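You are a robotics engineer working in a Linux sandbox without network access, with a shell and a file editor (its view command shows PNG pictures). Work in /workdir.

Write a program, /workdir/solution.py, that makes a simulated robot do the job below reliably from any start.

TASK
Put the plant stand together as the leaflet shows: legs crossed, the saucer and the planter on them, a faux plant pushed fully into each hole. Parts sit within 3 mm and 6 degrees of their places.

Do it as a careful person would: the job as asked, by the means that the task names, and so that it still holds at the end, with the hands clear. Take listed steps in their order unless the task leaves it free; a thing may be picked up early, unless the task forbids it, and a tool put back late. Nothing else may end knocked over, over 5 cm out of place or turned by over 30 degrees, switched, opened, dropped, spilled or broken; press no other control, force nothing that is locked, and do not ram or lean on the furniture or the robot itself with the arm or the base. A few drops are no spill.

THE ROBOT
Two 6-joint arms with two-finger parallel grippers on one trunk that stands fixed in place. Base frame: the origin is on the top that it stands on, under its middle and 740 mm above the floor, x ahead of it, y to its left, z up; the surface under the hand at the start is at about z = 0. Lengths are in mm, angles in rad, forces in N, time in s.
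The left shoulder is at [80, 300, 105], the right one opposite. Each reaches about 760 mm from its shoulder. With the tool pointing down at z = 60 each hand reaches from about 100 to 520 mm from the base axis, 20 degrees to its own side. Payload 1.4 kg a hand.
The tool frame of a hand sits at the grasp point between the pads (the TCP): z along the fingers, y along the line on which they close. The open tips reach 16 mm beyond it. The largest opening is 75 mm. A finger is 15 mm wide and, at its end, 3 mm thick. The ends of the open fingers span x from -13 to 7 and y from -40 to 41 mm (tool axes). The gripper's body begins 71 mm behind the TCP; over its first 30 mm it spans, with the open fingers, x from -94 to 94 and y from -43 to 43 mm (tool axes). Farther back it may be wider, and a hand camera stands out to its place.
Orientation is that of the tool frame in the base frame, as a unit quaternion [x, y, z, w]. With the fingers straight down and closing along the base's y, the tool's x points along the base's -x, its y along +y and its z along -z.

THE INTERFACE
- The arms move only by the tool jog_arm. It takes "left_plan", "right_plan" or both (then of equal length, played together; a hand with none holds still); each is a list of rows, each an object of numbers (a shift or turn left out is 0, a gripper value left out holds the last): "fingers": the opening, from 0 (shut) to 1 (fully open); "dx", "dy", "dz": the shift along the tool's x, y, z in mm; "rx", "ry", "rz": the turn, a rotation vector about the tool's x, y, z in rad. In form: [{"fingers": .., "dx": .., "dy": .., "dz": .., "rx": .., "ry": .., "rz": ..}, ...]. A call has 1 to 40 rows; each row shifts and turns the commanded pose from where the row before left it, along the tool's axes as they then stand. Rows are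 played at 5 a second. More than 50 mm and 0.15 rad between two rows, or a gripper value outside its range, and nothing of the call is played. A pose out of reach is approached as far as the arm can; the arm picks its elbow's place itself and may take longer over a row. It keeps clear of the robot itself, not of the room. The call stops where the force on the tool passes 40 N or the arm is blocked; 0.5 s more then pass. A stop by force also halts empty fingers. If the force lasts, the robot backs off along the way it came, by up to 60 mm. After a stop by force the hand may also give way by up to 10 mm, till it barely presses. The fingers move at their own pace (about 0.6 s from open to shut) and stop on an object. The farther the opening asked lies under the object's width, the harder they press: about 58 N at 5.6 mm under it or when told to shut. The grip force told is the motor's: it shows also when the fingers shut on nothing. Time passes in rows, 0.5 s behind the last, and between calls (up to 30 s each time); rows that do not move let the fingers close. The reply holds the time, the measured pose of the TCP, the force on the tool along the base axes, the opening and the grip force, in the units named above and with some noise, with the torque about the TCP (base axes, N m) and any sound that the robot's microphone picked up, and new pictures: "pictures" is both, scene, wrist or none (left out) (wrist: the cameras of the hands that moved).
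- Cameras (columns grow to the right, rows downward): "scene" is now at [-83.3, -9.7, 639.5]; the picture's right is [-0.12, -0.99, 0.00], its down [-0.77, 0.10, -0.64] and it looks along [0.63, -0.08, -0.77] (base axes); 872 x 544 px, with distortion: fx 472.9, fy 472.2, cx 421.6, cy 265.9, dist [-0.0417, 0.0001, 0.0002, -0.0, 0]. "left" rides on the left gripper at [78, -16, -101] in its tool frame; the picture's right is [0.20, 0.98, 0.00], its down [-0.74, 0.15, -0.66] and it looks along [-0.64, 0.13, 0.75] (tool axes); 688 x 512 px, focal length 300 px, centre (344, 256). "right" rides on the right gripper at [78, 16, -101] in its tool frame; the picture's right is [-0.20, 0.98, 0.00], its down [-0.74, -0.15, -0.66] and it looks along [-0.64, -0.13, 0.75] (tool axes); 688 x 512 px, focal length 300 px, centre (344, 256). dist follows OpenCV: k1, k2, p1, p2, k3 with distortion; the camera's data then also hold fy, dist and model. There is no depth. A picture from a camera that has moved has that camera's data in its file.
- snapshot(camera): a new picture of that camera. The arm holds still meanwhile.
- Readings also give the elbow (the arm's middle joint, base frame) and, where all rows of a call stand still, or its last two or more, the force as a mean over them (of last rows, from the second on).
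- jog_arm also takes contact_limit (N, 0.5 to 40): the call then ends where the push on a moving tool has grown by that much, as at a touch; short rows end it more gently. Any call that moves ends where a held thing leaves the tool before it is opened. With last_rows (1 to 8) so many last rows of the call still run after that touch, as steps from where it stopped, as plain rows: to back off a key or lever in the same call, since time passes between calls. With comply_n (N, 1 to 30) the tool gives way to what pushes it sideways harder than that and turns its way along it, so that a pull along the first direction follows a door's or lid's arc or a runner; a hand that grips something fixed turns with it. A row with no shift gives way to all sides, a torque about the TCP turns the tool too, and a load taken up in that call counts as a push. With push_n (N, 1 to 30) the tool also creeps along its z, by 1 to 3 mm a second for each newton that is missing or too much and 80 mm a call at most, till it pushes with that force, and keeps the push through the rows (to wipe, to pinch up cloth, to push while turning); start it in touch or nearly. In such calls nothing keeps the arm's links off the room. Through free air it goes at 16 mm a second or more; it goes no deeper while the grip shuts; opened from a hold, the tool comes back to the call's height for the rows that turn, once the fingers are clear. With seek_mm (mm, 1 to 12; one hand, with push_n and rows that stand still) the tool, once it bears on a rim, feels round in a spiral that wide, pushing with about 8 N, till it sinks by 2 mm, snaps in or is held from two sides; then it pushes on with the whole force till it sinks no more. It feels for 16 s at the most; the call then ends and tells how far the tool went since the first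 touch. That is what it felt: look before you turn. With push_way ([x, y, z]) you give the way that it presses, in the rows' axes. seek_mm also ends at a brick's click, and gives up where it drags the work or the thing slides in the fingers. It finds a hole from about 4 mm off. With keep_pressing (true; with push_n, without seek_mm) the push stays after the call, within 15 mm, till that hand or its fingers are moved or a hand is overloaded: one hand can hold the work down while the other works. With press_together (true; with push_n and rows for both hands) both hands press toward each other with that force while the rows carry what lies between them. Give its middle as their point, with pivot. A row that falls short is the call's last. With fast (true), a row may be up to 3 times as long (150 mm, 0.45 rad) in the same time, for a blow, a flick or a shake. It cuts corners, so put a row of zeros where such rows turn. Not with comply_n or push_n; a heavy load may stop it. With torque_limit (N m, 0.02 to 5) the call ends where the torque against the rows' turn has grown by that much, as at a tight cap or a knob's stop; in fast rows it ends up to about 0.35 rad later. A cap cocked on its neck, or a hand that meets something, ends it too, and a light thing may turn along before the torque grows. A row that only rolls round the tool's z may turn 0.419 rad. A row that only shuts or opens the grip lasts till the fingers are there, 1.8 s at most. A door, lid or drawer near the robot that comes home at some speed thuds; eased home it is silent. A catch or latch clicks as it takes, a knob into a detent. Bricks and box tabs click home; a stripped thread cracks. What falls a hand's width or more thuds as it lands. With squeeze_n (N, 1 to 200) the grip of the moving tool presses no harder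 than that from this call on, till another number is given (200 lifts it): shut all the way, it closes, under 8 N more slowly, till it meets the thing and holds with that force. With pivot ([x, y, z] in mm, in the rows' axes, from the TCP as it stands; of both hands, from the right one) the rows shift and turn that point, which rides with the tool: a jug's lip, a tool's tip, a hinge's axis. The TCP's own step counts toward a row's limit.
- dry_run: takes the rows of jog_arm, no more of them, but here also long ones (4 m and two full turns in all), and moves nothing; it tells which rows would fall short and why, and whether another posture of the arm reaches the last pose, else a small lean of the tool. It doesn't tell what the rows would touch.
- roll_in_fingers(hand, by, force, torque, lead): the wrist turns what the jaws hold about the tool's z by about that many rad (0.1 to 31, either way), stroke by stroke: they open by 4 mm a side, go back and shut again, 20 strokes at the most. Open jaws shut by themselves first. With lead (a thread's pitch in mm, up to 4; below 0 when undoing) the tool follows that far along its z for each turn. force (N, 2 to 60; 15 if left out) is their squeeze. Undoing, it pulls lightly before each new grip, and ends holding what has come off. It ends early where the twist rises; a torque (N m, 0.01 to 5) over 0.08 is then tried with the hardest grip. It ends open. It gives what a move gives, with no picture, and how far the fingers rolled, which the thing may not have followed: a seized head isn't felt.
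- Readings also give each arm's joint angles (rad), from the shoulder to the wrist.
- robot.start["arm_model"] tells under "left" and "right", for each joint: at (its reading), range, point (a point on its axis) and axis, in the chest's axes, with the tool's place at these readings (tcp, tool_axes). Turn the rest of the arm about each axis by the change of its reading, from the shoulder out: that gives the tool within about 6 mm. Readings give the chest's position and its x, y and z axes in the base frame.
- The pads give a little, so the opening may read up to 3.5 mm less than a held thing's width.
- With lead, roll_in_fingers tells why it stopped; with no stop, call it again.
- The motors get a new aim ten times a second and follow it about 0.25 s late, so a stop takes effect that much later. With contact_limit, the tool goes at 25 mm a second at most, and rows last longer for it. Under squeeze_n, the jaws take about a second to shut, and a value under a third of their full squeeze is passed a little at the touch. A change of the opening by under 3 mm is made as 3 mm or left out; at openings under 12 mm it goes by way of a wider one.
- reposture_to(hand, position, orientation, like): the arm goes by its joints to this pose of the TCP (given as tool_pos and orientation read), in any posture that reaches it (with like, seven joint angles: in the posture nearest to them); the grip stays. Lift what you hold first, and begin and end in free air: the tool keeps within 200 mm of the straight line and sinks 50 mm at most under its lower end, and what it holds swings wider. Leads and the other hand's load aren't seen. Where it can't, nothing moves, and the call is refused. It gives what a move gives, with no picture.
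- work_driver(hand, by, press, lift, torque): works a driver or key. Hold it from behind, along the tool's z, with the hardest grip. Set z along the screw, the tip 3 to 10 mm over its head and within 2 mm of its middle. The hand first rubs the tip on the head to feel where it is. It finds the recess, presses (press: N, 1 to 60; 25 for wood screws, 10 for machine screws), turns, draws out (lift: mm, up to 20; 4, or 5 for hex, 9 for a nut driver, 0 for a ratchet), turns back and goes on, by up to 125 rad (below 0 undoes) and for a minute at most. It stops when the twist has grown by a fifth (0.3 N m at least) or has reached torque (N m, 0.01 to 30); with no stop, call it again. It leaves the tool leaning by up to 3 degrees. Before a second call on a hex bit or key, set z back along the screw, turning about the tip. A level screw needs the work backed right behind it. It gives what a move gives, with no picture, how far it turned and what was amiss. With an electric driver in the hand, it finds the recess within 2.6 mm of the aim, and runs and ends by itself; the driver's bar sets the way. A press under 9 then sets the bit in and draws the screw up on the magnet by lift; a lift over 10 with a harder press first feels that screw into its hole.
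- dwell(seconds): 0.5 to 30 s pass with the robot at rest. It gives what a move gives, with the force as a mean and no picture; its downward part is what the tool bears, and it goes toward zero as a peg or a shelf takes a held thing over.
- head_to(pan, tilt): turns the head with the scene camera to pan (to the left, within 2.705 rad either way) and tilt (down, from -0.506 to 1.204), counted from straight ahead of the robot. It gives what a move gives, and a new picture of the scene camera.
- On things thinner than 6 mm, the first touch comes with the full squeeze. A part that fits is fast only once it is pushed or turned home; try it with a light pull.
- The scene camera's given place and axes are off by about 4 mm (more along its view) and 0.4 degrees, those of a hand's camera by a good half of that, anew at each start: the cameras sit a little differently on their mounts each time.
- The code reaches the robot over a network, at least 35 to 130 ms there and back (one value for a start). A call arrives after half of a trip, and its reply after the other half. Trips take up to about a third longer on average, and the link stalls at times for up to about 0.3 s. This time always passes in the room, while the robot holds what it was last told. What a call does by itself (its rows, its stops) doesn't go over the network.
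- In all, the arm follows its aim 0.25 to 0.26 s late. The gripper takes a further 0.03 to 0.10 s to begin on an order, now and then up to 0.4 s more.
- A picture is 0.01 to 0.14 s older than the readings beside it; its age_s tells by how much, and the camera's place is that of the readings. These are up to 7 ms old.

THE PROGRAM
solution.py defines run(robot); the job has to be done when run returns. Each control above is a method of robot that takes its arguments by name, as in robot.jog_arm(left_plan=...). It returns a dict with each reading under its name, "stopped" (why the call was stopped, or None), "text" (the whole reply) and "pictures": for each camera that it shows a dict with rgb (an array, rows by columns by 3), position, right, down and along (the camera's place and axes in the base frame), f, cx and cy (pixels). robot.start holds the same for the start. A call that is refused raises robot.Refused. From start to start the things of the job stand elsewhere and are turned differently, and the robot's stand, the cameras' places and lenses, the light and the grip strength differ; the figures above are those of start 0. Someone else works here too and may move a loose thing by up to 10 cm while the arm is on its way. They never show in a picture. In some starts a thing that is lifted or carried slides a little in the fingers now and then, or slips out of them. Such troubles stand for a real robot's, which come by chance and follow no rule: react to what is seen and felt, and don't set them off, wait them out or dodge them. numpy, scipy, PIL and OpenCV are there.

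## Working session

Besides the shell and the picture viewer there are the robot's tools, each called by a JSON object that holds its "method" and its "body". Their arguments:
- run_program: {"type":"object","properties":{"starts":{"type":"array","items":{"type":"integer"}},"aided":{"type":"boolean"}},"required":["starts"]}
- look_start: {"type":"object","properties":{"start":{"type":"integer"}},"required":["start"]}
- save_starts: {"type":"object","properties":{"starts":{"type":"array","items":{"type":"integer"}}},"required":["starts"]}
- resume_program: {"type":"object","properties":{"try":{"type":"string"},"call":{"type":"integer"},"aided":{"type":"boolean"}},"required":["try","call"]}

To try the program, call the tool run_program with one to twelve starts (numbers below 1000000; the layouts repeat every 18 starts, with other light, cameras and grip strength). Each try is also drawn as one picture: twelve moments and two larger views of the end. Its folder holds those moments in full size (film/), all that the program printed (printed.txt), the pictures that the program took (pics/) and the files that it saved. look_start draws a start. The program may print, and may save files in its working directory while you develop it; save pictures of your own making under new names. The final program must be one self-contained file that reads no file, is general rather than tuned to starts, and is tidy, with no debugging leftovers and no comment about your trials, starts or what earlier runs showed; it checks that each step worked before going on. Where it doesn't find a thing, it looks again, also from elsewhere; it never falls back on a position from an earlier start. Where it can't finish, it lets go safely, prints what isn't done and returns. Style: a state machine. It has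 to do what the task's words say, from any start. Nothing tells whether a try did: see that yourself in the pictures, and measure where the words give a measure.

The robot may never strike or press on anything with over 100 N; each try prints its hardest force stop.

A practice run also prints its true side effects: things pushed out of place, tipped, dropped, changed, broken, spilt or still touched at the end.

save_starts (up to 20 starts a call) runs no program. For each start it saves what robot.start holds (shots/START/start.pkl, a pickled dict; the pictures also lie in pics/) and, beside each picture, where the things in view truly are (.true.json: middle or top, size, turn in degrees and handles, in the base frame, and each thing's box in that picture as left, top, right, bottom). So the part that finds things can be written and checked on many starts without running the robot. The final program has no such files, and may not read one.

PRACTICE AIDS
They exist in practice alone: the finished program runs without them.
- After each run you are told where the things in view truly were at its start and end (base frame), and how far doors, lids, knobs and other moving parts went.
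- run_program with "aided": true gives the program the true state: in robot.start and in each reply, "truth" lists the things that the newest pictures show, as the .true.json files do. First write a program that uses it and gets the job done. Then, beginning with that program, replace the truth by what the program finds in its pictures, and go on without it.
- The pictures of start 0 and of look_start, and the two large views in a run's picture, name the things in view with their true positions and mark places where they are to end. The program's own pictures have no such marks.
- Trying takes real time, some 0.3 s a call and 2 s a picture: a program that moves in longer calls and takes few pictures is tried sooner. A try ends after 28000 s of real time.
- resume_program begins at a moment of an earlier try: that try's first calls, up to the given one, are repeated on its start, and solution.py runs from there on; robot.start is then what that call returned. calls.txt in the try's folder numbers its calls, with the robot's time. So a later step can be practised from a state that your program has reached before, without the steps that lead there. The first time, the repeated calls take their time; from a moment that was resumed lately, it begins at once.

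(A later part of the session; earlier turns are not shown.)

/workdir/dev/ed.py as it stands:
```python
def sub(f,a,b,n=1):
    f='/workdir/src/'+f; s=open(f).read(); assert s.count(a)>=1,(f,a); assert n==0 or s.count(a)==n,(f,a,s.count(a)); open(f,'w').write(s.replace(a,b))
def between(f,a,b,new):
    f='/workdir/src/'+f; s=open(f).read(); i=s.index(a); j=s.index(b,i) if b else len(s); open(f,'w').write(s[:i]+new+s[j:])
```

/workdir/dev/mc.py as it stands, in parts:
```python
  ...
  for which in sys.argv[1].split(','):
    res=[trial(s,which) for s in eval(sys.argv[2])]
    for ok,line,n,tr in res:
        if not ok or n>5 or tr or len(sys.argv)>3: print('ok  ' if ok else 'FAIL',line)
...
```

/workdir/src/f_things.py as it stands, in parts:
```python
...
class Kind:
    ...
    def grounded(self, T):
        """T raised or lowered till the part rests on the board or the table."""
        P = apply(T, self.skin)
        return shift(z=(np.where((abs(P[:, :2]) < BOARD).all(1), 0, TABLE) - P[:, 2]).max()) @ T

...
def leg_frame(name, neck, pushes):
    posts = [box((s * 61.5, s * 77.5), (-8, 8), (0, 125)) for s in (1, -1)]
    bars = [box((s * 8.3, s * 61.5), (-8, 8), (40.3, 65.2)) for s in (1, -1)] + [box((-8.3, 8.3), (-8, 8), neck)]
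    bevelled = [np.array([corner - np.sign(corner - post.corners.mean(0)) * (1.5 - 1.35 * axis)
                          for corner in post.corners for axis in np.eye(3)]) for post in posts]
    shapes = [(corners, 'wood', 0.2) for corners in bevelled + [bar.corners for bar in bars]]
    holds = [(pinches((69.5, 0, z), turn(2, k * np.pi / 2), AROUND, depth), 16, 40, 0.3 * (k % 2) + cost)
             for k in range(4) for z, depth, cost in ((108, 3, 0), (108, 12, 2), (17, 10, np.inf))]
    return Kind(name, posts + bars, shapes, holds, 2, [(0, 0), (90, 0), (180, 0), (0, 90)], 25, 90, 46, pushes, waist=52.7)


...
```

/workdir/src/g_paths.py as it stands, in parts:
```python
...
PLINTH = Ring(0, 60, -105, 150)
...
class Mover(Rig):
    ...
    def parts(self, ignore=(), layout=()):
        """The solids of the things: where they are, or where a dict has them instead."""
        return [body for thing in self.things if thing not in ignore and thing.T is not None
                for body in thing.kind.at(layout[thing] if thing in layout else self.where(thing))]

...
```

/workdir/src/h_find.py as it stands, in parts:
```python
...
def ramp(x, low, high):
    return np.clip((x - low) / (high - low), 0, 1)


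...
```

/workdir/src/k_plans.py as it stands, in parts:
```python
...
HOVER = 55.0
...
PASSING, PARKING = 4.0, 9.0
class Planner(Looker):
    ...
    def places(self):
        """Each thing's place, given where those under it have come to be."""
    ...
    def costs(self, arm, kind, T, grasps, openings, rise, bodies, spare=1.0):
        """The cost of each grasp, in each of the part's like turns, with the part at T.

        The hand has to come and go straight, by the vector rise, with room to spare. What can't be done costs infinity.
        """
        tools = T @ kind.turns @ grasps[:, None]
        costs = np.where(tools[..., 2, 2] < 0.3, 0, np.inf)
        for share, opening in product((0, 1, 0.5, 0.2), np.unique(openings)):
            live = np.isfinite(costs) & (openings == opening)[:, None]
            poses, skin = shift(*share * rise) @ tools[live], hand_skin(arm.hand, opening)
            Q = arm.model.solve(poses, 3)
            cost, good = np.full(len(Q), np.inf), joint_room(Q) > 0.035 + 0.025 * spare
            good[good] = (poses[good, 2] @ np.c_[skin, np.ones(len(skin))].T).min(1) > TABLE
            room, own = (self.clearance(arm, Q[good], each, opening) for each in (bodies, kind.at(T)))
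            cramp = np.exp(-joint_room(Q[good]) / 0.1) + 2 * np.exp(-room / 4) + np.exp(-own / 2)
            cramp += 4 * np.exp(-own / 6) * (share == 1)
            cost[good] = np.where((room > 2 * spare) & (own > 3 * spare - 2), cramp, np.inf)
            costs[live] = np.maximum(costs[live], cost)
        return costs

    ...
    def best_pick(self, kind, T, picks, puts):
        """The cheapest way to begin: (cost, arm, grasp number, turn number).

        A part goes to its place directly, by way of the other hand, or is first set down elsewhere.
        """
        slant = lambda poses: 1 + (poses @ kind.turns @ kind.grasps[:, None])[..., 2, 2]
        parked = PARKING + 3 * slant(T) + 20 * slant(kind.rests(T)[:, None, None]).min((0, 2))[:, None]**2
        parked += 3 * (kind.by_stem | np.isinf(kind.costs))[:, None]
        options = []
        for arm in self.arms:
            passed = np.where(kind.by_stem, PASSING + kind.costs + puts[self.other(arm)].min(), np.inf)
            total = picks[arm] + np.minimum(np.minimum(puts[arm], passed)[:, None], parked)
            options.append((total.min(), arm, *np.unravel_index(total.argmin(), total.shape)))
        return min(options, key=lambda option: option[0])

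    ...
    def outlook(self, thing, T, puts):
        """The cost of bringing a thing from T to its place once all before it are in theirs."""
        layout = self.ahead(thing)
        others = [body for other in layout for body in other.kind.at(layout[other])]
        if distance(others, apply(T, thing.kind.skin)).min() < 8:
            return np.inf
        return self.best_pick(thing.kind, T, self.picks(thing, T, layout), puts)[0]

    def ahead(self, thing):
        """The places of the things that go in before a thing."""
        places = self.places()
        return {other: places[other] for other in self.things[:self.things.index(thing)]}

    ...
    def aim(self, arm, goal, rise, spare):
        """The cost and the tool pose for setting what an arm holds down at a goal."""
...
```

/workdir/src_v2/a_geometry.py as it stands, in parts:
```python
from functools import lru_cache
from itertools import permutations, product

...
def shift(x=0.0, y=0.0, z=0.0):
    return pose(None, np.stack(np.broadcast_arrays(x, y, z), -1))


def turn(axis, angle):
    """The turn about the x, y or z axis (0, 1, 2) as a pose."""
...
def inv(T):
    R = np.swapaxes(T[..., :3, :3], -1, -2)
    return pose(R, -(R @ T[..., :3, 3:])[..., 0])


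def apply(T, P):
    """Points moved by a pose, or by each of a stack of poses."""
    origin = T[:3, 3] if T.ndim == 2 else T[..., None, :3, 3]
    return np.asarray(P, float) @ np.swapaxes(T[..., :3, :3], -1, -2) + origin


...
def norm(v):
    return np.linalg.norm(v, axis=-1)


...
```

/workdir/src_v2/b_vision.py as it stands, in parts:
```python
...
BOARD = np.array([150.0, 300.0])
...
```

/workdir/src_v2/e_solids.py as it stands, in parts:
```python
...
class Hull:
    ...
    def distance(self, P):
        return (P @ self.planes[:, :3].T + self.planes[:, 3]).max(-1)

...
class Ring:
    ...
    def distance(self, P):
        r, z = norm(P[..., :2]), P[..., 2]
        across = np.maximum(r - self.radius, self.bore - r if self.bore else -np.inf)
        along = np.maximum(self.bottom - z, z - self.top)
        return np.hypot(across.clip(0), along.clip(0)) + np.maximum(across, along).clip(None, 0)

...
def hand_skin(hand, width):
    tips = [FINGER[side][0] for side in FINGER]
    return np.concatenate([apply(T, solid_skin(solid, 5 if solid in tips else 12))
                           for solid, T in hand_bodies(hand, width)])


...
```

```bash
cd /workdir/dev; export OMP_NUM_THREADS=1 OPENBLAS_NUM_THREADS=1; sed -n 92,127p ../src/e_solids.py; python3 - <<'E'
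from ed import *
sub('f_things.py',"((108, 3, 0), (108, 12, 2), (17, 10, np.inf))","((108, 3, 0), (108, 13, 2), (17, 13, np.inf))")
sub('k_plans.py',"""        slant = lambda poses: 1 + (poses @ kind.turns @ kind.grasps[:, None])[..., 2, 2]
        parked = PARKING + 3 * slant(T) + 20 * slant(kind.rests(T)[:, None, None]).min((0, 2))[:, None]**2
        parked += 3 * (kind.by_stem | np.isinf(kind.costs))[:, None]
        options = []
""","""        upward = lambda T: (T @ kind.turns @ kind.grasps[:, None])[..., 2, :]
        rests = np.concatenate([upward(kind.grounded(R)) for R in kind.rests(T)], 1)
        too_low = rests[..., 3] + (rests[..., :3] @ hand_skin('left', 20)[::3].T).min(2) < 0.7
        awkward = 3 * (kind.by_stem | np.isinf(kind.costs)) + (20 * (1 + rests[..., 2])**2 + 20 * too_low).min(1)
        parked, options = PARKING + 3 * (1 + upward(T)[..., 2]) + awkward[:, None], []
""")
E
(timeout 570 python mc.py frame "range(0,30,2)" > o1.txt 2>&1 & timeout 570 python mc.py frame "range(1,30,2)" > o2.txt 2>&1; wait); cat o1.txt o2.txt | cut -c1-220
```

```text
# A finger by its sections: z, its back edge's x and its thickness.
FINGER_SECTIONS = ((15.4, -6, 2.8), (-14, -29, 7.2), (-36, -56, 17), (-58, -94, 25), (-70, -94, 25))
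FINGER = {side: [Hull([(x, side * y, z) for z, back, thick in pair for x in (back, 6.6) for y in (0, thick)])
                 for pair in zip(FINGER_SECTIONS, FINGER_SECTIONS[1:])] for side in (1, -1)}
PALM = [(box((-94, 6), (-43, 43), (-90, -68)), shift()), (Ring(0, 30, -150, -88), shift(-44)),
        (box((-96, -66), (-25, 25), (-110, -88)), shift()), (box((-16, 70), (-9, 9), (-128, -108)), shift())]
CAMERA_CASE = box((-18, 18), (-18, 18), (-30, 2))
# The links, each with its frame's number.
LIMBS = [(0, Ring(0, 53, -105, 45)), (1, box((-32, 32), (-34, 34), (0, 190))),
         (1, box((-42, 42), (-48, 48), (190, 306))), (2, box((-30, 280), (-32, 32), (25, 95))),
         (3, box((-35, 35), (-42, 42), (-40, 35))), (3, box((-35, 82), (-32, 32), (-105, -40)))]
LIMB_SKINS = [(i, solid.skin(25)) for i, solid in LIMBS[2:]]


def hand_bodies(hand, width):
    fingers = [(piece, shift(y=side * width / 2)) for side in FINGER for piece in FINGER[side]]
    return fingers + PALM + [(CAMERA_CASE, camera_mount(hand))]


@lru_cache(maxsize=None)
def solid_skin(solid, pitch):
    return solid.skin(pitch)


def hand_skin(hand, width):
    tips = [FINGER[side][0] for side in FINGER]
    return np.concatenate([apply(T, solid_skin(solid, 5 if solid in tips else 12))
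                           for solid, T in hand_bodies(hand, width)])


def arm_bodies(arm, q=None, width=None):
    frames = arm.model.frames(arm.q if q is None else q)
    return ([(solid, frames[i]) for i, solid in LIMBS]
            + [(solid, frames[6] @ T) for solid, T in hand_bodies(arm.hand, arm.width if width is None else width)])


FAIL frame s0 L16 [-84. 378.  56.] t180 y-57 cact:R 90/0 c9.4 | PARK[  36. -175.] | cros:L 140/40 | cros:L 140/40 | cros:L 140/40 | cros:L 140/40 | cros:L 140/40 | cros:L 140/40 | cros:L 150/30 | ['approach: no free way 
FAIL frame s4 L13 [-172.   99.   78.] t90 y71 cact:L 90/0 c9.3 | PARK[  4. 160.] | cros:L 60/30 c38.6 ['park: the left arm cannot go straight there', 'park: the left arm cannot go straight there'] 26s
FAIL frame s6 L7 [-230.  -12.   56.] t180 y-180 cact:R 110/20 c9.7 | PARK[  74. -117.] | cros:R 140/40 c35.7 | PARK[-229.  -11.] | cros:L 150/32 | cros:R 150/32 c36.4 | PARK[-227.  -10.] | cros:R 14 ['approach: no free w
FAIL frame s10 L13 [-193.  187.   72.] t90 y56 cact:L 90/0 c9.3 | PARK[  4. 160.] | cros:L 110/20 | cros:L 130/40 | cros:L 100/10 | cros:L 130/40 | cros:L 100/10 | cros:L 130/40 | cros:L 100/10 | c ['approach: no free wa
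ok   frame s14 L0 [-142. -263.   78.] t90 y-103 cact:R 80/10 c9.5 | PARK[  61. -115.] | cros:R 40/50 c15.2 | PARK[  -5. -207.] | cros:L 50/49 | cros:R 50/47 c0.4 ['approach: no free way for the right arm'] 15s
FAIL frame s16 L8 [94. 93. 62.] t180 y159 cact:R 90/0 c9.3 | PARK[ 88. -75.] | cros:L 120/60 c54.5 | PARK[95. 93.] | cros:L 120/58 c54.4 | PARK[95. 92.] | cros:R 110/66 c54.4 | PARK[96. 93.] | [] 23s
FAIL frame s18 L16 [ 97. -47.  62.] t180 y161 cact:R 90/0 c9.4 | PARK[  36. -175.] | cros:L 120/60 c14.7 | PARK[ 97. -48.] | cros:R 120/59 c14.6 | PARK[ 98. -47.] | cros:L 130/48 c17.4 | PARK[ 98. [] 14s
FAIL frame s24 L7 [-220.  184.   62.] t180 y-121 cact:R 110/20 c9.7 | PARK[  74. -117.] | cros:R 120/60 c14.4 | PARK[-220.  185.] | cros:L 120/62 c14.5 | PARK[-218.  185.] | cros:L 120/62 c14.7 | PAR [] 11s
FAIL frame s28 L8 [  92. -356.   72.] t90 y20 cact:R 90/0 c9.3 | PARK[ 88. -75.] | cros:R 120/30 c49.8 | PARK[  33. -377.] | cros:R 160/68 c52.0 | PARK[  32. -377.] | cros:R 120/27 c52.4 | PARK[   [] 16s
frame 7 of 15
FAIL frame s1 L7 [-194.  341.   62.] t180 y35 cact:R 110/20 c9.7 | PARK[  74. -117.] | cros:R 120/60 c14.6 | PARK[-194.  342.] | cros:R 130/49 c16.7 | PARK[-194.  342.] | cros:L 130/48 c16.1 ['park: the left arm cannot g
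ok   frame s3 L13 [-32. -25.   8.] t90 y145 cact:L 100/10 c9.5 | PARK[  4. 160.] | cros:R 70/20 c3.2 ['carry: no free way for the right arm'] 12s
FAIL frame s7 L16 [  97. -209.   62.] t180 y30 cact:R 90/0 c9.4 | PARK[-121.    6.] | cact:L 110/21 c10.2 | PARK[-138.   99.] | cros:R 120/60 c14.4 | PARK[  98. -209.] | cros:R 120/58 c14.4 | PARK[ ['approach: no free wa
ok   frame s9 L7 [-149.   59.   78.] t90 y-73 cact:R 105/15 c12.6 | PARK[-276.  235.] | cros:R 40/50 c0.2 ['park: no free way for the right arm'] 13s
FAIL frame s13 L16 [-259.  312.   72.] t90 y35 cact:R 90/0 c9.4 | PARK[  36. -175.] | cros:L 110/20 c49.9 | PARK[-311.  275.] | cros:L 120/26 c52.4 | PARK[-311.  274.] | cros:L 120/22 c55.0 | PARK[ ['park: the left arm c
FAIL frame s15 L16 [-102. -346.   62.] t180 y139 cact:R 90/0 c9.4 | PARK[  36. -175.] | cros:L 120/60 c14.4 | PARK[-101. -347.] | cros:R 120/59 c14.4 | PARK[-100. -345.] | cros:R 120/60 c14.6 | PARK[ [] 11s
FAIL frame s19 L8 [98. -7. 78.] t90 y15 cact:R 90/0 c9.3 | PARK[  74. -117.] | cros:R 110/90 c13.1 | PARK[ 38. -23.] | cros:R 100/90 c13.1 | PARK[ 37. -23.] | cros:L 120/89 c13.3 | PARK[ 37. [] 23s
ok   frame s21 L5 [  67. -312.   78.] t90 y-107 cact:L 90/10 c10.0 | PARK[109. 160.] | cros:R 30/60 c11.4 | PARK[  84. -253.] | cros:R 40/49 c12.0 | PARK[   7. -195.] | cros:L 40/41 c0.2 [] 7s
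FAIL frame s23 L0 [-201. -294.   56.] t180 y172 cact:R 80/10 c9.5 | PARK[  61. -115.] | cros:R 140/40 c36.1 | PARK[-199. -290.] | cros:R 140/39 c39.2 | PARK[-198. -286.] | cros:L 140/39 c36.6 | PARK ['park: the left arm 
FAIL frame s27 L0 [ 87. -97.  62.] t180 y-77 cact:L 110/20 c9.7 | PARK[-31. 165.] | cros:L 120/60 c16.5 | PARK[ 87. -98.] | cros:L 130/49 c16.7 | PARK[ 88. -98.] | cros:R 130/52 c16.8 | PARK[ 89. [] 21s
FAIL frame s29 L16 [ 174. -135.   62.] t180 y108 cact:R 90/0 c9.4 | PARK[  36. -175.] | cros:L 120/60 c14.4 | PARK[ 175. -136.] | cros:L 100/79 c15.1 | PARK[ 175. -136.] | cros:L 130/48 c18.2 | PARK[ [] 9s
frame 7 of 15
```

```bash
cd /workdir/dev; export OMP_NUM_THREADS=1 OPENBLAS_NUM_THREADS=1; python3 - <<'E'
from ed import *
between('k_plans.py',"        for k in range(1500):","                cost, tool = self.aim(arm, T, HOVER, 0.3)","""        for k in range(4000):
            T = shift(*self.random.uniform([-250, -380], [220, 380])) @ turn(2, self.random.uniform(-np.pi, np.pi))
            T = kind.grounded(T @ lies[k % len(lies)] @ shift(*-kind.middle))
            P, space = apply(T, kind.skin), 28 if k < 1500 else 15
            inside = (BOARD - abs(P[:, :2])).min(1)
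            if ((inside.min() > 10 or k % 3 == 0 and inside.max() < -10 or k > 1500 and not options)
                    and norm(P[:, :2]).min() > 110 and distance(taken, P, 30.0).min() > space):
""")
E
(timeout 570 python mc.py frame "range(0,30,2)" > o1.txt 2>&1 & timeout 570 python mc.py frame "range(1,30,2)" > o2.txt 2>&1; wait); cat o1.txt o2.txt | cut -c1-240
```

```text
ok   frame s3 L13 [-32. -25.   8.] t90 y145 cact:L 100/10 c9.5 | PARK[-219.   65.] | cros:R 70/20 c3.2 ['carry: no free way for the right arm'] 11s
FAIL frame s13 L16 [-259.  312.   72.] t90 y35 cact:R 90/0 c9.4 | PARK[-187.   18.] | cros:L 110/20 c49.9 | PARK[-311.  275.] | cros:L 120/26 c52.4 | PARK[-311.  274.] | cros:L 120/22 c55.0 | PARK[ ['park: the left arm cannot go straight th
FAIL frame s23 L0 [-201. -294.   56.] t180 y172 cact:R 80/10 c9.5 | PARK[  46. -156.] | cros:R 140/40 c36.1 | PARK[-199. -290.] | cros:R 140/39 c39.2 | PARK[-198. -286.] | cros:L 140/39 c36.6 | PARK ['park: the left arm does not reach there
ok   frame s27 L0 [ 87. -97.  62.] t180 y-77 cact:L 110/20 c9.7 | PARK[-171.    4.] | cros:L 120/60 c16.5 | PARK[-155.  188.] | cros:L 80/8 c0.9 ['park: no free way for the left arm'] 17s
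frame 13 of 15
```

```bash
cd /workdir/dev; export OMP_NUM_THREADS=1 OPENBLAS_NUM_THREADS=1; ps aux | grep mc.py | grep -v grep | wc -l; cut -c1-240 o1.txt; echo ---; sed -n '/def parking/,/def meeting/p' ../src/k_plans.py
```

```text
0
---
    def parking(self, arm):
        """A tool pose that sets the held thing down on a free spot from which it goes on well."""
        thing, kind = arm.held, arm.held.kind
        layout, options = self.ahead(thing), []
        puts = self.puts(thing, self.places()[thing], layout)
        taken = (self.fixtures + self.parts([thing]) + self.parts([thing], layout)
                 + [(PLINTH, each.model.root) for each in self.arms])
        lies = kind.rests(thing.last_rest)
        for k in range(4000):
            T = shift(*self.random.uniform([-250, -380], [220, 380])) @ turn(2, self.random.uniform(-np.pi, np.pi))
            T = kind.grounded(T @ lies[k % len(lies)] @ shift(*-kind.middle))
            P, space = apply(T, kind.skin), 28 if k < 1500 else 15
            inside = (BOARD - abs(P[:, :2])).min(1)
            if ((inside.min() > 10 or k % 3 == 0 and inside.max() < -10 or k > 1500 and not options)
                    and norm(P[:, :2]).min() > 110 and distance(taken, P, 30.0).min() > space):
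                cost, tool = self.aim(arm, T, HOVER, 0.3)
                if np.isfinite(cost):
                    options.append((cost + min(self.outlook(thing, T, puts), 30), tool))
            if len(options) > 40 or len(options) > 8 and min(cost for cost, _ in options) < PASSING:
                break
        return min(options, key=lambda option: option[0])[1] if options else thing.last_rest @ inv(thing.T)

    def meeting(self, giver):
```

```bash
cd /workdir/dev; export OMP_NUM_THREADS=1 OPENBLAS_NUM_THREADS=1; grep -n "^from\|^import" ../src/a_geometry.py; python3 - <<'E'
from ed import *
between('k_plans.py',"    def parking(self","    def meeting","""    def free_spots(self, thing):
        \"\"\"Yield poses at which a thing could rest, each with a cost: roomy ones first, the board's cheapest.\"\"\"
        kind, rests = thing.kind, thing.kind.rests(thing.last_rest)
        taken = (self.fixtures + self.parts([thing]) + self.parts([thing], self.ahead(thing))
                 + [(PLINTH, arm.model.root) for arm in self.arms])
        for k in range(4000):
            T = shift(*self.random.uniform([-250, -380], [200, 380])) @ turn(2, self.random.uniform(-np.pi, np.pi))
            T = kind.grounded(T @ rests[k % len(rests)] @ shift(*-kind.middle))
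            P = apply(T, kind.skin)
            inside = (BOARD - abs(P[:, :2])).min(1)
            cost = 0 if inside.min() > 10 else 1.5 if inside.max() < -10 else 3
            if ((not cost or k % 3 == 0 and (cost < 3 or k > 1500)) and norm(P[:, :2]).min() > 110
                    and distance(taken, P, 30.0).min() > (28 if k < 1500 else 15)):
                yield T, cost

    def parking(self, arm):
        \"\"\"A tool pose that sets the held thing down on a free spot from which it goes on well.\"\"\"
        thing, options = arm.held, []
        puts = self.puts(thing, self.places()[thing], self.ahead(thing))
        for T, extra in islice(self.free_spots(thing), 250):
            cost, tool = self.aim(arm, T, HOVER, 0.3)
            if np.isfinite(cost):
                options.append((extra + cost + min(self.outlook(thing, T, puts), 30), tool))
            if len(options) > 40 or len(options) > 8 and min(cost for cost, _ in options) < PASSING:
                break
        return min(options, key=lambda option: option[0])[1] if options else thing.last_rest @ inv(thing.T)

""")
sub('a_geometry.py',"from itertools import ","from itertools import islice, ")
E
sed -i 's/    res=\[trial(s,which) for s in eval(sys.argv\[2\])\]/    res=[]/; s/    for ok,line,n,tr in res:/    for s in eval(sys.argv[2]):\n        ok,line,n,tr=trial(s,which); res.append([ok])/; s/else .FAIL.,line)/else "FAIL",line,flush=True)/' mc.py
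(timeout 500 python mc.py frame "range(2,30,2)" > o1.txt 2>&1 & timeout 500 python sim.py "range(18)" > o2.txt 2>&1; wait); cat o1.txt o2.txt | grep -v "put together" | cut -c1-220
```

```text
1:from functools import lru_cache
2:from itertools import permutations, product
4:import cv2
5:import numpy as np
6:from scipy.ndimage import map_coordinates, uniform_filter
7:from scipy.sparse.csgraph import dijkstra
8:from scipy.spatial import ConvexHull
FAIL frame s4 L13 [-172.   99.   78.] t90 y71 cact:L 90/0 c9.3 | PARK[-58. 144.] | cros:L 60/30 c38.6 ['park: the left arm cannot go straight there', 'park: the left arm cannot go straight there'] 96s
FAIL frame s6 L7 [-230.  -12.   56.] t180 y-180 cact:R 110/20 c9.7 | PARK[  57. -136.] | cros:R 140/40 c35.7 | PARK[-229.  -11.] | cros:L 150/32 c36.3 | PARK[-228.  -12.] | cros:R 140/37 | cros:R 14 ['approach: no free w
FAIL frame s10 L13 [-193.  187.   72.] t90 y56 cact:L 90/0 c9.3 | PARK[-44. 139.] | cros:L 110/20 | cros:L 130/40 | cros:L 100/10 | cros:L 130/40 | cros:L 100/10 | cros:L 130/40 | cros:L 100/10 | c ['approach: no free wa
ok   frame s14 L0 [-142. -263.   78.] t90 y-103 cact:R 80/10 c9.5 | PARK[  33. -156.] | cros:R 40/50 c15.2 | PARK[   7. -186.] | cros:L 40/39 | cros:R 60/58 | cros:L 60/58 c0.5 ['approach: no free way for the right arm',
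ok   frame s24 L7 [-220.  184.   62.] t180 y-121 cact:R 110/20 c9.7 | PARK[  57. -136.] | cros:R 120/60 c14.4 | PARK[ 102. -258.] | cros:R 110/20 c10.0 | PARK[-270.   30.] | cros:R 70/21 c2.9 [] 13s
FAIL frame s28 L8 [  92. -356.   72.] t90 y20 cact:R 90/0 c9.3 | PARK[  57. -136.] | cros:R 120/30 c49.8 | PARK[  33. -377.] | cros:R 160/68 c52.0 | PARK[  32. -377.] | cros:R 120/27 c52.4 | PARK[ [] 19s
frame 10 of 14
0 cact:R 80/10 c9.5 | PARK[ -9. 128.] | cros:R 60/60 c0.1 | sauc:L 20/20 c1.6 | plan:L 30/30 c1.1 | succ1:L 30/30 c1.1 | succ2:R 20/20 c0.9 | cact:R 50/40 c2.0 14s
1 cros:L 60/60 c0.1 | sauc:L 10/10 c1.3 | plan:L 30/30 c1.1 | succ1:L 20/20 c1.0 | succ2:R 30/30 c1.0 | cact:R 60/30 c2.0 8s
2 cact:L 90/0 c9.3 | PARK[ 39. 148.] | cros:L 60/60 c0.1 | sauc:L 20/20 c1.3 | plan:L 30/30 c1.1 | succ1:L 20/20 c0.9 | succ2:R 30/30 c1.0 | cact:L 90/2 c2.3 12s
3 cros:L 60/60 c0.1 | sauc:L 20/20 c1.6 | plan:L 30/30 c1.1 | succ1:L 20/20 c0.9 | succ2:R 30/30 c1.1 | cact:R 100/14 c4.0 8s
4 cros:L 60/60 c0.1 | sauc:L 20/20 c1.6 | plan:L 30/30 c1.1 | succ1:R 180/13 c4.9 | OFFER[ -52. -146.  244.] t80 | succ1:L 20/60 c4.9 | succ2:R 30/30 c1.0 | cact:L 60/30 c1.7 9s
5 cact:L 90/10 c10.0 | PARK[ 53. 140.] | cros:L 50/50 c0.1 | sauc:L 20/20 c1.3 | plan:L 20/20 c1.0 | succ1:R 180/13 c4.9 | OFFER[-125. -142.  224.] t86 | succ1:L 20/66 c4.9 | succ2:R 50/50 c1.7 | cact:L 50/38 c2.1 11s
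6 cros:L 60/60 c0.1 | sauc:L 20/20 c1.6 | plan:L 30/30 c1.1 | succ1:L 30/30 c1.1 | succ2:R 30/30 c1.0 | cact:R 140/50 c5.7 | OFFER[ -92. -141.  111.] t81 | cact:L 50/34 c5.7 14s
7 cact:R 110/20 c9.7 | PARK[-202.   41.] | cros:R 60/60 c0.1 | sauc:R 20/20 c1.6 | plan:R 40/40 c1.2 | succ1:R 10/10 c11.1 | PARK[-101.  194.] | succ2:R 20/20 c0.9 | succ1:L 30/30 c1.0 | cact:R 50/37 c1.8 20s
decide: no free way for the left arm
8 cact:R 90/0 c9.3 | PARK[-219.   57.] | cros:L 60/60 c0.1 | sauc:L 20/20 c1.6 | plan:L 20/20 c1.1 | succ1:L 40/40 c1.5 | succ2:L 160/38 c5.3 | OFFER[ -30. -239.  127.] t84 | succ2:R 30/57 c5.3 | cact:R 50/38 c2.0 14s
9 cact:R 70/20 c9.7 | PARK[115. -39.] | cros:R 60/60 c0.1 | sauc:R 20/20 c1.6 | plan:R 30/30 c1.1 | succ1:L 40/40 c1.5 | succ2:R 20/20 c0.9 | cact:R 50/39 c2.2 12s
10 cros:L 60/60 c0.1 | sauc:L 20/20 c1.6 | plan:L 30/30 c1.1 | succ1:R 180/13 c5.1 | OFFER[-174. -122.  270.] t85 | succ1:L 20/105 c5.1 | succ2:R 30/30 c1.1 | cact:R 60/30 c2.0 9s
11 cros:R 60/60 c0.1 | sauc:R 20/20 c1.3 | plan:L 30/30 c1.1 | succ1:L 20/20 c1.0 | succ2:R 20/20 c0.9 | cact:R 80/14 c2.6 8s
12 cact:L 80/10 c9.6 | PARK[ 118. -123.] | cros:L 60/60 c0.1 | sauc:L 20/20 c1.5 | plan:L 30/30 c1.1 | succ1:L 20/20 c0.9 | succ2:R 30/30 c1.0 | cact:R 60/29 c3.2 11s
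13 cact:L 90/0 c9.3 | PARK[-44. 139.] | cros:L 60/60 c0.1 | sauc:L 20/20 c1.6 | plan:L 30/30 c1.1 | succ1:L 20/20 c0.9 | succ2:R 30/30 c1.0 | cact:L 50/39 c2.2 11s
14 cros:L 60/60 c0.1 | sauc:L 20/20 c1.6 | plan:L 30/30 c1.1 | succ1:L 20/20 c0.9 | succ2:R 30/30 c1.0 | cact:R 100/14 c4.1 8s
15 cact:L 90/10 c9.9 | PARK[ 19. 184.] | cros:R 60/60 c0.1 | sauc:L 20/20 c1.3 | plan:L 30/30 c1.1 | succ1:L 20/20 c0.9 | succ2:R 30/30 c1.0 | cact:L 90/2 c2.7 11s
16 cact:R 90/0 c9.4 | PARK[-188.   18.] | cros:L 60/60 c0.1 | sauc:L 20/20 c1.6 | plan:L 30/30 c1.1 | succ1:L 20/20 c0.9 | succ2:R 30/30 c1.0 | cact:L 50/40 c2.0 14s
17 cact:L 90/0 c9.3 | PARK[  84. -134.] | cros:L 60/60 c0.1 | sauc:L 20/20 c1.6 | plan:L 30/30 c1.1 | succ1:L 30/30 c1.0 | succ2:R 30/30 c1.0 | cact:R 140/51 c6.5 | OFFER[-154.  -13.  121.] t84 | cact:L 40/48 c6.5 16s
```

```bash
cd /workdir/dev; export OMP_NUM_THREADS=1 OPENBLAS_NUM_THREADS=1; python3 - <<'E'
from ed import *
sub('k_plans.py',"cramp += 4 * np.exp(-own / 6) * (share == 1)","cramp += 3 * ramp(own, 12, 6) * (share == 1)")
sub('k_plans.py',"len(options) > 40 or","len(options) > 70 or")
E
python sim.py "[0,7,17]" | grep -v "put tog"; ./build.sh ../dev/logrun.py; du -sh ../runs; df -h /workdir | tail -1
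```

```text
0 cact:R 80/10 c9.5 | PARK[ -9. 128.] | cros:R 50/50 c0.1 | sauc:L 20/20 c1.6 | plan:L 30/30 c1.1 | succ1:L 30/30 c1.0 | succ2:R 20/20 c0.9 | cact:R 50/40 c2.0 14s
7 cact:R 110/20 c9.7 | PARK[-220.   56.] | cros:R 40/40 c0.1 | sauc:R 20/20 c1.6 | plan:R 40/40 c1.2 | succ1:R 10/10 c12.5 | PARK[-98. 185.] | succ2:R 20/20 c0.9 | succ1:L 30/31 c1.0 | cact:R 50/37 c1.9 16s
17 cact:L 90/0 c9.3 | PARK[  84. -134.] | cros:L 60/60 c0.1 | sauc:L 20/20 c1.6 | plan:L 20/20 c1.0 | succ1:L 30/30 c1.0 | succ2:R 30/30 c1.0 | cact:R 140/51 c6.4 | OFFER[  48. -280.  110.] t75 | cact:L 30/48 c6.4 20s
9.2G	../runs
/dev/vda        252G   11G   71G  14% /
```

{"method": "run_program", "body": {"starts": [36,37,38,39,40,41,42,43,44,45], "aided": true}}

```text
start 36: the program ran to its end; ended at 872 s after 441 calls; force stops 0; side effects: none; picture: runs/026_start36/film.png
truly, at the start (base frame, mm): crossing leg frame middle [428.0, -197.0, 69.0], turned 0.0 degrees; gilt saucer middle [266.0, 264.0, 14.0], turned 158.0 degrees; white planter middle [435.0, 290.0, 47.0], turned 170.0 degrees; faux cactus middle [436.0, 11.0, 21.0], turned 13.0 degrees; faux succulent middle [256.0, -356.0, 29.0], turned 55.0 degrees; faux succulent middle [124.0, -200.0, 29.0], turned 85.0 degrees; plant stand leaflet middle [638.0, 262.0, 133.0], turned -90.0 degrees; notched leg frame middle [368.0, 3.0, 69.0], turned -90.0 degrees; planter project board middle [368.0, 3.0, 15.0], turned -90.0 degrees
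truly, at the end (base frame, mm): crossing leg frame middle [368.0, 3.0, 69.0], turned 0.0 degrees; gilt saucer middle [366.0, 1.0, 80.0], turned 117.0 degrees; white planter middle [367.0, 1.0, 117.0], turned 150.0 degrees; faux cactus middle [395.0, 0.0, 171.0], turned 69.0 degrees; faux succulent middle [353.0, -24.0, 151.0], turned -164.0 degrees; faux succulent middle [353.0, 25.0, 151.0], turned 138.0 degrees; notched leg frame middle [368.0, 3.0, 69.0], turned -90.0 degrees; plant stand leaflet middle [638.0, 262.0, 133.0], turned -90.0 degrees; planter project board middle [368.0, 3.0, 15.0], turned -90.0 degrees
The plant stand is put together.

start 37: the program ran to its end; ended at 860 s after 396 calls; force stops 0; side effects: none; picture: runs/026_start37/film.png
truly, at the start (base frame, mm): crossing leg frame middle [428.0, -97.0, 69.0], turned 0.0 degrees; gilt saucer middle [243.0, 322.0, 14.0], turned 142.0 degrees; white planter middle [452.0, 365.0, 47.0], turned 66.0 degrees; faux cactus middle [506.0, -32.0, 21.0], turned -53.0 degrees; faux succulent middle [103.0, -88.0, 29.0], turned -120.0 degrees; faux succulent middle [157.0, -196.0, 29.0], turned 52.0 degrees; notched leg frame middle [368.0, 103.0, 69.0], turned -90.0 degrees; planter project board middle [368.0, 103.0, 15.0], turned -90.0 degrees; plant stand leaflet middle [647.0, 370.0, 133.0], turned -90.0 degrees
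truly, at the end (base frame, mm): crossing leg frame middle [368.0, 103.0, 69.0], turned 0.0 degrees; gilt saucer middle [369.0, 104.0, 80.0], turned 40.0 degrees; white planter middle [368.0, 103.0, 117.0], turned 29.0 degrees; faux cactus middle [396.0, 102.0, 171.0], turned 48.0 degrees; faux succulent middle [355.0, 127.0, 151.0], turned -49.0 degrees; faux succulent middle [354.0, 79.0, 151.0], turned 100.0 degrees; notched leg frame middle [368.0, 103.0, 69.0], turned -90.0 degrees; planter project board middle [368.0, 103.0, 15.0], turned -90.0 degrees; plant stand leaflet middle [647.0, 370.0, 133.0], turned -90.0 degrees
approach: the succulent is not where it was
The plant stand is put together.

start 38: the program ran to its end; ended at 785 s after 370 calls; force stops 0; side effects: none; picture: runs/026_start38/film.png
truly, at the start (base frame, mm): crossing leg frame middle [428.0, -97.0, 69.0], turned 0.0 degrees; gilt saucer middle [253.0, 346.0, 14.0], turned 144.0 degrees; white planter middle [434.0, 372.0, 47.0], turned -95.0 degrees; faux cactus middle [455.0, 140.0, 21.0], turned 173.0 degrees; faux succulent middle [276.0, -281.0, 29.0], turned 11.0 degrees; faux succulent middle [166.0, -133.0, 29.0], turned -34.0 degrees; notched leg frame middle [368.0, 103.0, 69.0], turned -90.0 degrees; plant stand leaflet middle [638.0, 355.0, 133.0], turned -90.0 degrees; planter project board middle [368.0, 103.0, 15.0], turned -90.0 degrees
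truly, at the end (base frame, mm): crossing leg frame middle [369.0, 103.0, 69.0], turned 0.0 degrees; gilt saucer middle [368.0, 102.0, 80.0], turned 165.0 degrees; white planter middle [369.0, 102.0, 117.0], turned -91.0 degrees; faux cactus middle [397.0, 102.0, 171.0], turned 27.0 degrees; faux succulent middle [355.0, 78.0, 151.0], turned 3.0 degrees; faux succulent middle [355.0, 126.0, 151.0], turned 156.0 degrees; notched leg frame middle [368.0, 103.0, 69.0], turned -90.0 degrees; planter project board middle [368.0, 103.0, 15.0], turned -90.0 degrees; plant stand leaflet middle [638.0, 355.0, 133.0], turned -90.0 degrees
approach: the succulent is not where it was
The plant stand is put together.

start 39: the program ran to its end; ended at 890 s after 468 calls; force stops 0; side effects: none; picture: runs/026_start39/film.png
truly, at the start (base frame, mm): crossing leg frame middle [428.0, -97.0, 69.0], turned 0.0 degrees; gilt saucer middle [261.0, 337.0, 14.0], turned 4.0 degrees; white planter middle [445.0, 398.0, 47.0], turned 51.0 degrees; faux cactus middle [470.0, -56.0, 21.0], turned 130.0 degrees; faux succulent middle [216.0, -229.0, 29.0], turned -108.0 degrees; faux succulent middle [196.0, -125.0, 29.0], turned -53.0 degrees; notched leg frame middle [368.0, 103.0, 69.0], turned -90.0 degrees; planter project board middle [368.0, 103.0, 15.0], turned -90.0 degrees; plant stand leaflet middle [638.0, 362.0, 133.0], turned -90.0 degrees
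truly, at the end (base frame, mm): crossing leg frame middle [368.0, 103.0, 69.0], turned 0.0 degrees; gilt saucer middle [367.0, 104.0, 80.0], turned 5.0 degrees; white planter middle [367.0, 103.0, 117.0], turned 30.0 degrees; faux cactus middle [395.0, 103.0, 171.0], turned 84.0 degrees; faux succulent middle [353.0, 79.0, 151.0], turned -39.0 degrees; faux succulent middle [353.0, 127.0, 151.0], turned -19.0 degrees; notched leg frame middle [368.0, 103.0, 69.0], turned -90.0 degrees; planter project board middle [368.0, 103.0, 15.0], turned -90.0 degrees; plant stand leaflet middle [638.0, 362.0, 133.0], turned -90.0 degrees
park: the succulent is not where it was
The plant stand is put together.

start 40: the program ran to its end; ended at 738 s after 340 calls; force stops 0; side effects: ps rosette1 is still touched; picture: runs/026_start40/film.png
truly, at the start (base frame, mm): crossing leg frame middle [428.0, -97.0, 69.0], turned 0.0 degrees; gilt saucer middle [277.0, 349.0, 14.0], turned 62.0 degrees; white planter middle [452.0, 301.0, 47.0], turned -134.0 degrees; faux cactus middle [260.0, 231.0, 21.0], turned 125.0 degrees; faux succulent middle [222.0, -77.0, 35.0], turned -109.0 degrees; faux succulent middle [166.0, -170.0, 28.0], turned 143.0 degrees; notched leg frame middle [368.0, 103.0, 69.0], turned -90.0 degrees; planter project board middle [368.0, 103.0, 15.0], turned -90.0 degrees; plant stand leaflet middle [649.0, 367.0, 133.0], turned -90.0 degrees
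truly, at the end (base frame, mm): crossing leg frame middle [369.0, 104.0, 69.0], turned 0.0 degrees; gilt saucer middle [368.0, 103.0, 80.0], turned 2.0 degrees; white planter middle [368.0, 103.0, 117.0], turned 150.0 degrees; faux cactus middle [264.0, 225.0, 21.0], turned 125.0 degrees; faux succulent middle [361.0, 88.0, 208.0], turned 53.0 degrees; faux succulent middle [354.0, 127.0, 151.0], turned 150.0 degrees; notched leg frame middle [368.0, 104.0, 69.0], turned -90.0 degrees; planter project board middle [368.0, 103.0, 15.0], turned -90.0 degrees; plant stand leaflet middle [649.0, 367.0, 133.0], turned -90.0 degrees
approach: the succulent is not where it was
align: the succulent does not get to its place as it is held
park: the right arm does not reach there
align: the succulent does not get to its place as it is held
park: the right arm does not reach there
park: the right arm does not reach there
Traceback (most recent call last):
  File "solution.py", line 2133, in run
    try: b.run()
         ~~~~~^^
  File "solution.py", line 1791, in run
    state = state()
  File "solution.py", line 2127, in state
    try: return getattr(Builder,name)(s)
                ~~~~~~~~~~~~~~~~~~~~~^^^
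  File "solution.py", line 1981, in carry
    self.glide(arm, self.lead_in())
    ~~~~~~~~~~^^^^^^^^^^^^^^^^^^^^^
  File "solution.py", line 1049, in glide
    self.follow(arm, Q.clip(LOW, HIGH), pace, free)
    ~~~~~~~~~~~^^^^^^^^^^^^^^^^^^^^^^^^^^^^^^^^^^^^
  File "solution.py", line 611, in follow
    rows, way = arm.drag(path, pace)
                ~~~~~~~~^^^^^^^^^^^^
  File "solution.py", line 535, in drag
    return rows_through([*commands, commands[-1], commands[-1], last + self.bias], pace), way
           ~~~~~~~~~~~~^^^^^^^^^^^^^^^^^^^^^^^^^^^^^^^^^^^^^^^^^^^^^^^^^^^^^^^^^^^^^^^^^
  File "solution.py", line 570, in rows_through
    rows += list(np.linspace(a, b, int(count) + 2)[1:])
                                   ~~~^^^^^^^
ValueError: cannot convert float NaN to integer

start 41: the program ran to its end; ended at 916 s after 456 calls; force stops 0; side effects: none; picture: runs/026_start41/film.png
truly, at the start (base frame, mm): crossing leg frame middle [428.0, 3.0, 69.0], turned 0.0 degrees; gilt saucer middle [247.0, 374.0, 14.0], turned -134.0 degrees; white planter middle [442.0, 472.0, 47.0], turned 41.0 degrees; faux cactus middle [480.0, 236.0, 21.0], turned -106.0 degrees; faux succulent middle [133.0, -9.0, 28.0], turned -122.0 degrees; faux succulent middle [118.0, -88.0, 29.0], turned 88.0 degrees; notched leg frame middle [368.0, 203.0, 69.0], turned -90.0 degrees; planter project board middle [368.0, 203.0, 15.0], turned -90.0 degrees; plant stand leaflet middle [638.0, 462.0, 133.0], turned -90.0 degrees
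truly, at the end (base frame, mm): crossing leg frame middle [368.0, 202.0, 69.0], turned 0.0 degrees; gilt saucer middle [367.0, 204.0, 80.0], turned -179.0 degrees; white planter middle [368.0, 203.0, 117.0], turned 30.0 degrees; faux cactus middle [396.0, 203.0, 171.0], turned 26.0 degrees; faux succulent middle [354.0, 227.0, 151.0], turned 38.0 degrees; faux succulent middle [354.0, 179.0, 151.0], turned 19.0 degrees; notched leg frame middle [368.0, 202.0, 69.0], turned -90.0 degrees; planter project board middle [368.0, 203.0, 15.0], turned -90.0 degrees
approach: the hand does not get to the crossing leg frame
The plant stand is put together.

start 42: the program ran to its end; ended at 801 s after 394 calls; force stops 0; side effects: none; picture: runs/026_start42/film.png
truly, at the start (base frame, mm): crossing leg frame middle [428.0, -97.0, 69.0], turned 0.0 degrees; gilt saucer middle [289.0, 321.0, 14.0], turned 72.0 degrees; white planter middle [457.0, 216.0, 47.0], turned 101.0 degrees; faux cactus middle [357.0, -16.0, 21.0], turned 115.0 degrees; faux succulent middle [145.0, -206.0, 29.0], turned 110.0 degrees; faux succulent middle [165.0, -80.0, 29.0], turned 83.0 degrees; notched leg frame middle [368.0, 103.0, 69.0], turned -90.0 degrees; planter project board middle [368.0, 103.0, 15.0], turned -90.0 degrees; plant stand leaflet middle [647.0, 291.0, 133.0], turned -89.0 degrees
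truly, at the end (base frame, mm): crossing leg frame middle [368.0, 104.0, 69.0], turned 0.0 degrees; gilt saucer middle [367.0, 105.0, 80.0], turned -11.0 degrees; white planter middle [367.0, 106.0, 117.0], turned 29.0 degrees; faux cactus middle [396.0, 105.0, 171.0], turned -28.0 degrees; faux succulent middle [353.0, 130.0, 151.0], turned 168.0 degrees; faux succulent middle [353.0, 82.0, 151.0], turned 130.0 degrees; notched leg frame middle [368.0, 104.0, 69.0], turned -91.0 degrees; planter project board middle [368.0, 103.0, 15.0], turned -90.0 degrees; plant stand leaflet middle [647.0, 291.0, 133.0], turned -89.0 degrees
The plant stand is put together.

start 43: the program ran to its end; ended at 1063 s after 528 calls; force stops 0; side effects: none; picture: runs/026_start43/film.png
truly, at the start (base frame, mm): crossing leg frame middle [428.0, -297.0, 69.0], turned 0.0 degrees; gilt saucer middle [278.0, 107.0, 14.0], turned 38.0 degrees; white planter middle [448.0, 118.0, 47.0], turned -90.0 degrees; faux cactus middle [319.0, -98.0, 21.0], turned 36.0 degrees; faux succulent middle [225.0, -324.0, 35.0], turned 83.0 degrees; notched leg frame middle [368.0, -97.0, 69.0], turned -90.0 degrees; planter project board middle [368.0, -97.0, 15.0], turned -90.0 degrees; plant stand leaflet middle [649.0, 178.0, 133.0], turned -91.0 degrees
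truly, at the end (base frame, mm): crossing leg frame middle [368.0, -97.0, 69.0], turned 0.0 degrees; gilt saucer middle [367.0, -97.0, 80.0], turned 40.0 degrees; white planter middle [368.0, -98.0, 117.0], turned -90.0 degrees; faux cactus middle [396.0, -98.0, 171.0], turned 55.0 degrees; faux succulent middle [354.0, -122.0, 151.0], turned -164.0 degrees; faux succulent middle [354.0, -74.0, 151.0], turned 18.0 degrees; notched leg frame middle [368.0, -97.0, 69.0], turned -90.0 degrees; planter project board middle [368.0, -97.0, 15.0], turned -90.0 degrees; plant stand leaflet middle [649.0, 178.0, 133.0], turned -91.0 degrees
park: the succulent is not where it was
The plant stand is put together.

start 44: the program ran to its end; ended at 815 s after 404 calls; force stops 0; side effects: none; picture: runs/026_start44/film.png
truly, at the start (base frame, mm): crossing leg frame middle [378.0, -147.0, 69.0], turned 0.0 degrees; gilt saucer middle [238.0, 228.0, 14.0], turned -90.0 degrees; white planter middle [398.0, 268.0, 47.0], turned -90.0 degrees; faux cactus middle [220.0, 94.0, 21.0], turned 54.0 degrees; faux succulent middle [148.0, -178.0, 27.0], turned 50.0 degrees; faux succulent middle [221.0, -253.0, 29.0], turned 91.0 degrees; plant stand leaflet middle [594.0, 285.0, 133.0], turned -90.0 degrees; notched leg frame middle [318.0, 53.0, 69.0], turned -90.0 degrees; planter project board middle [318.0, 53.0, 15.0], turned -90.0 degrees
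truly, at the end (base frame, mm): crossing leg frame middle [318.0, 52.0, 69.0], turned 0.0 degrees; gilt saucer middle [317.0, 52.0, 80.0], turned -135.0 degrees; white planter middle [316.0, 52.0, 117.0], turned -87.0 degrees; faux cactus middle [344.0, 54.0, 171.0], turned -130.0 degrees; faux succulent middle [301.0, 76.0, 151.0], turned 87.0 degrees; faux succulent middle [304.0, 27.0, 151.0], turned 83.0 degrees; notched leg frame middle [318.0, 52.0, 69.0], turned -90.0 degrees; plant stand leaflet middle [594.0, 285.0, 133.0], turned -90.0 degrees; planter project board middle [318.0, 53.0, 15.0], turned -90.0 degrees
approach: the right arm was stopped: out of reach
The plant stand is put together.

start 45: the program ran to its end; ended at 693 s after 339 calls; force stops 0; side effects: none; picture: runs/026_start45/film.png
truly, at the start (base frame, mm): crossing leg frame middle [428.0, -297.0, 69.0], turned 0.0 degrees; gilt saucer middle [266.0, 83.0, 14.0], turned 128.0 degrees; white planter middle [423.0, 108.0, 47.0], turned 178.0 degrees; faux cactus middle [485.0, -30.0, 21.0], turned -109.0 degrees; faux succulent middle [150.0, -445.0, 29.0], turned 3.0 degrees; faux succulent middle [184.0, -279.0, 29.0], turned -130.0 degrees; notched leg frame middle [368.0, -97.0, 69.0], turned -90.0 degrees; planter project board middle [368.0, -97.0, 15.0], turned -90.0 degrees; plant stand leaflet middle [638.0, 162.0, 133.0], turned -90.0 degrees
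truly, at the end (base frame, mm): crossing leg frame middle [368.0, -98.0, 69.0], turned 0.0 degrees; gilt saucer middle [368.0, -98.0, 80.0], turned 145.0 degrees; white planter middle [366.0, -98.0, 117.0], turned 152.0 degrees; faux cactus middle [394.0, -97.0, 171.0], turned 155.0 degrees; faux succulent middle [353.0, -123.0, 151.0], turned 172.0 degrees; faux succulent middle [352.0, -75.0, 151.0], turned -67.0 degrees; notched leg frame middle [368.0, -97.0, 69.0], turned -90.0 degrees; planter project board middle [368.0, -97.0, 15.0], turned -90.0 degrees
approach: the hand does not get to the succulent
The plant stand is put together.
```

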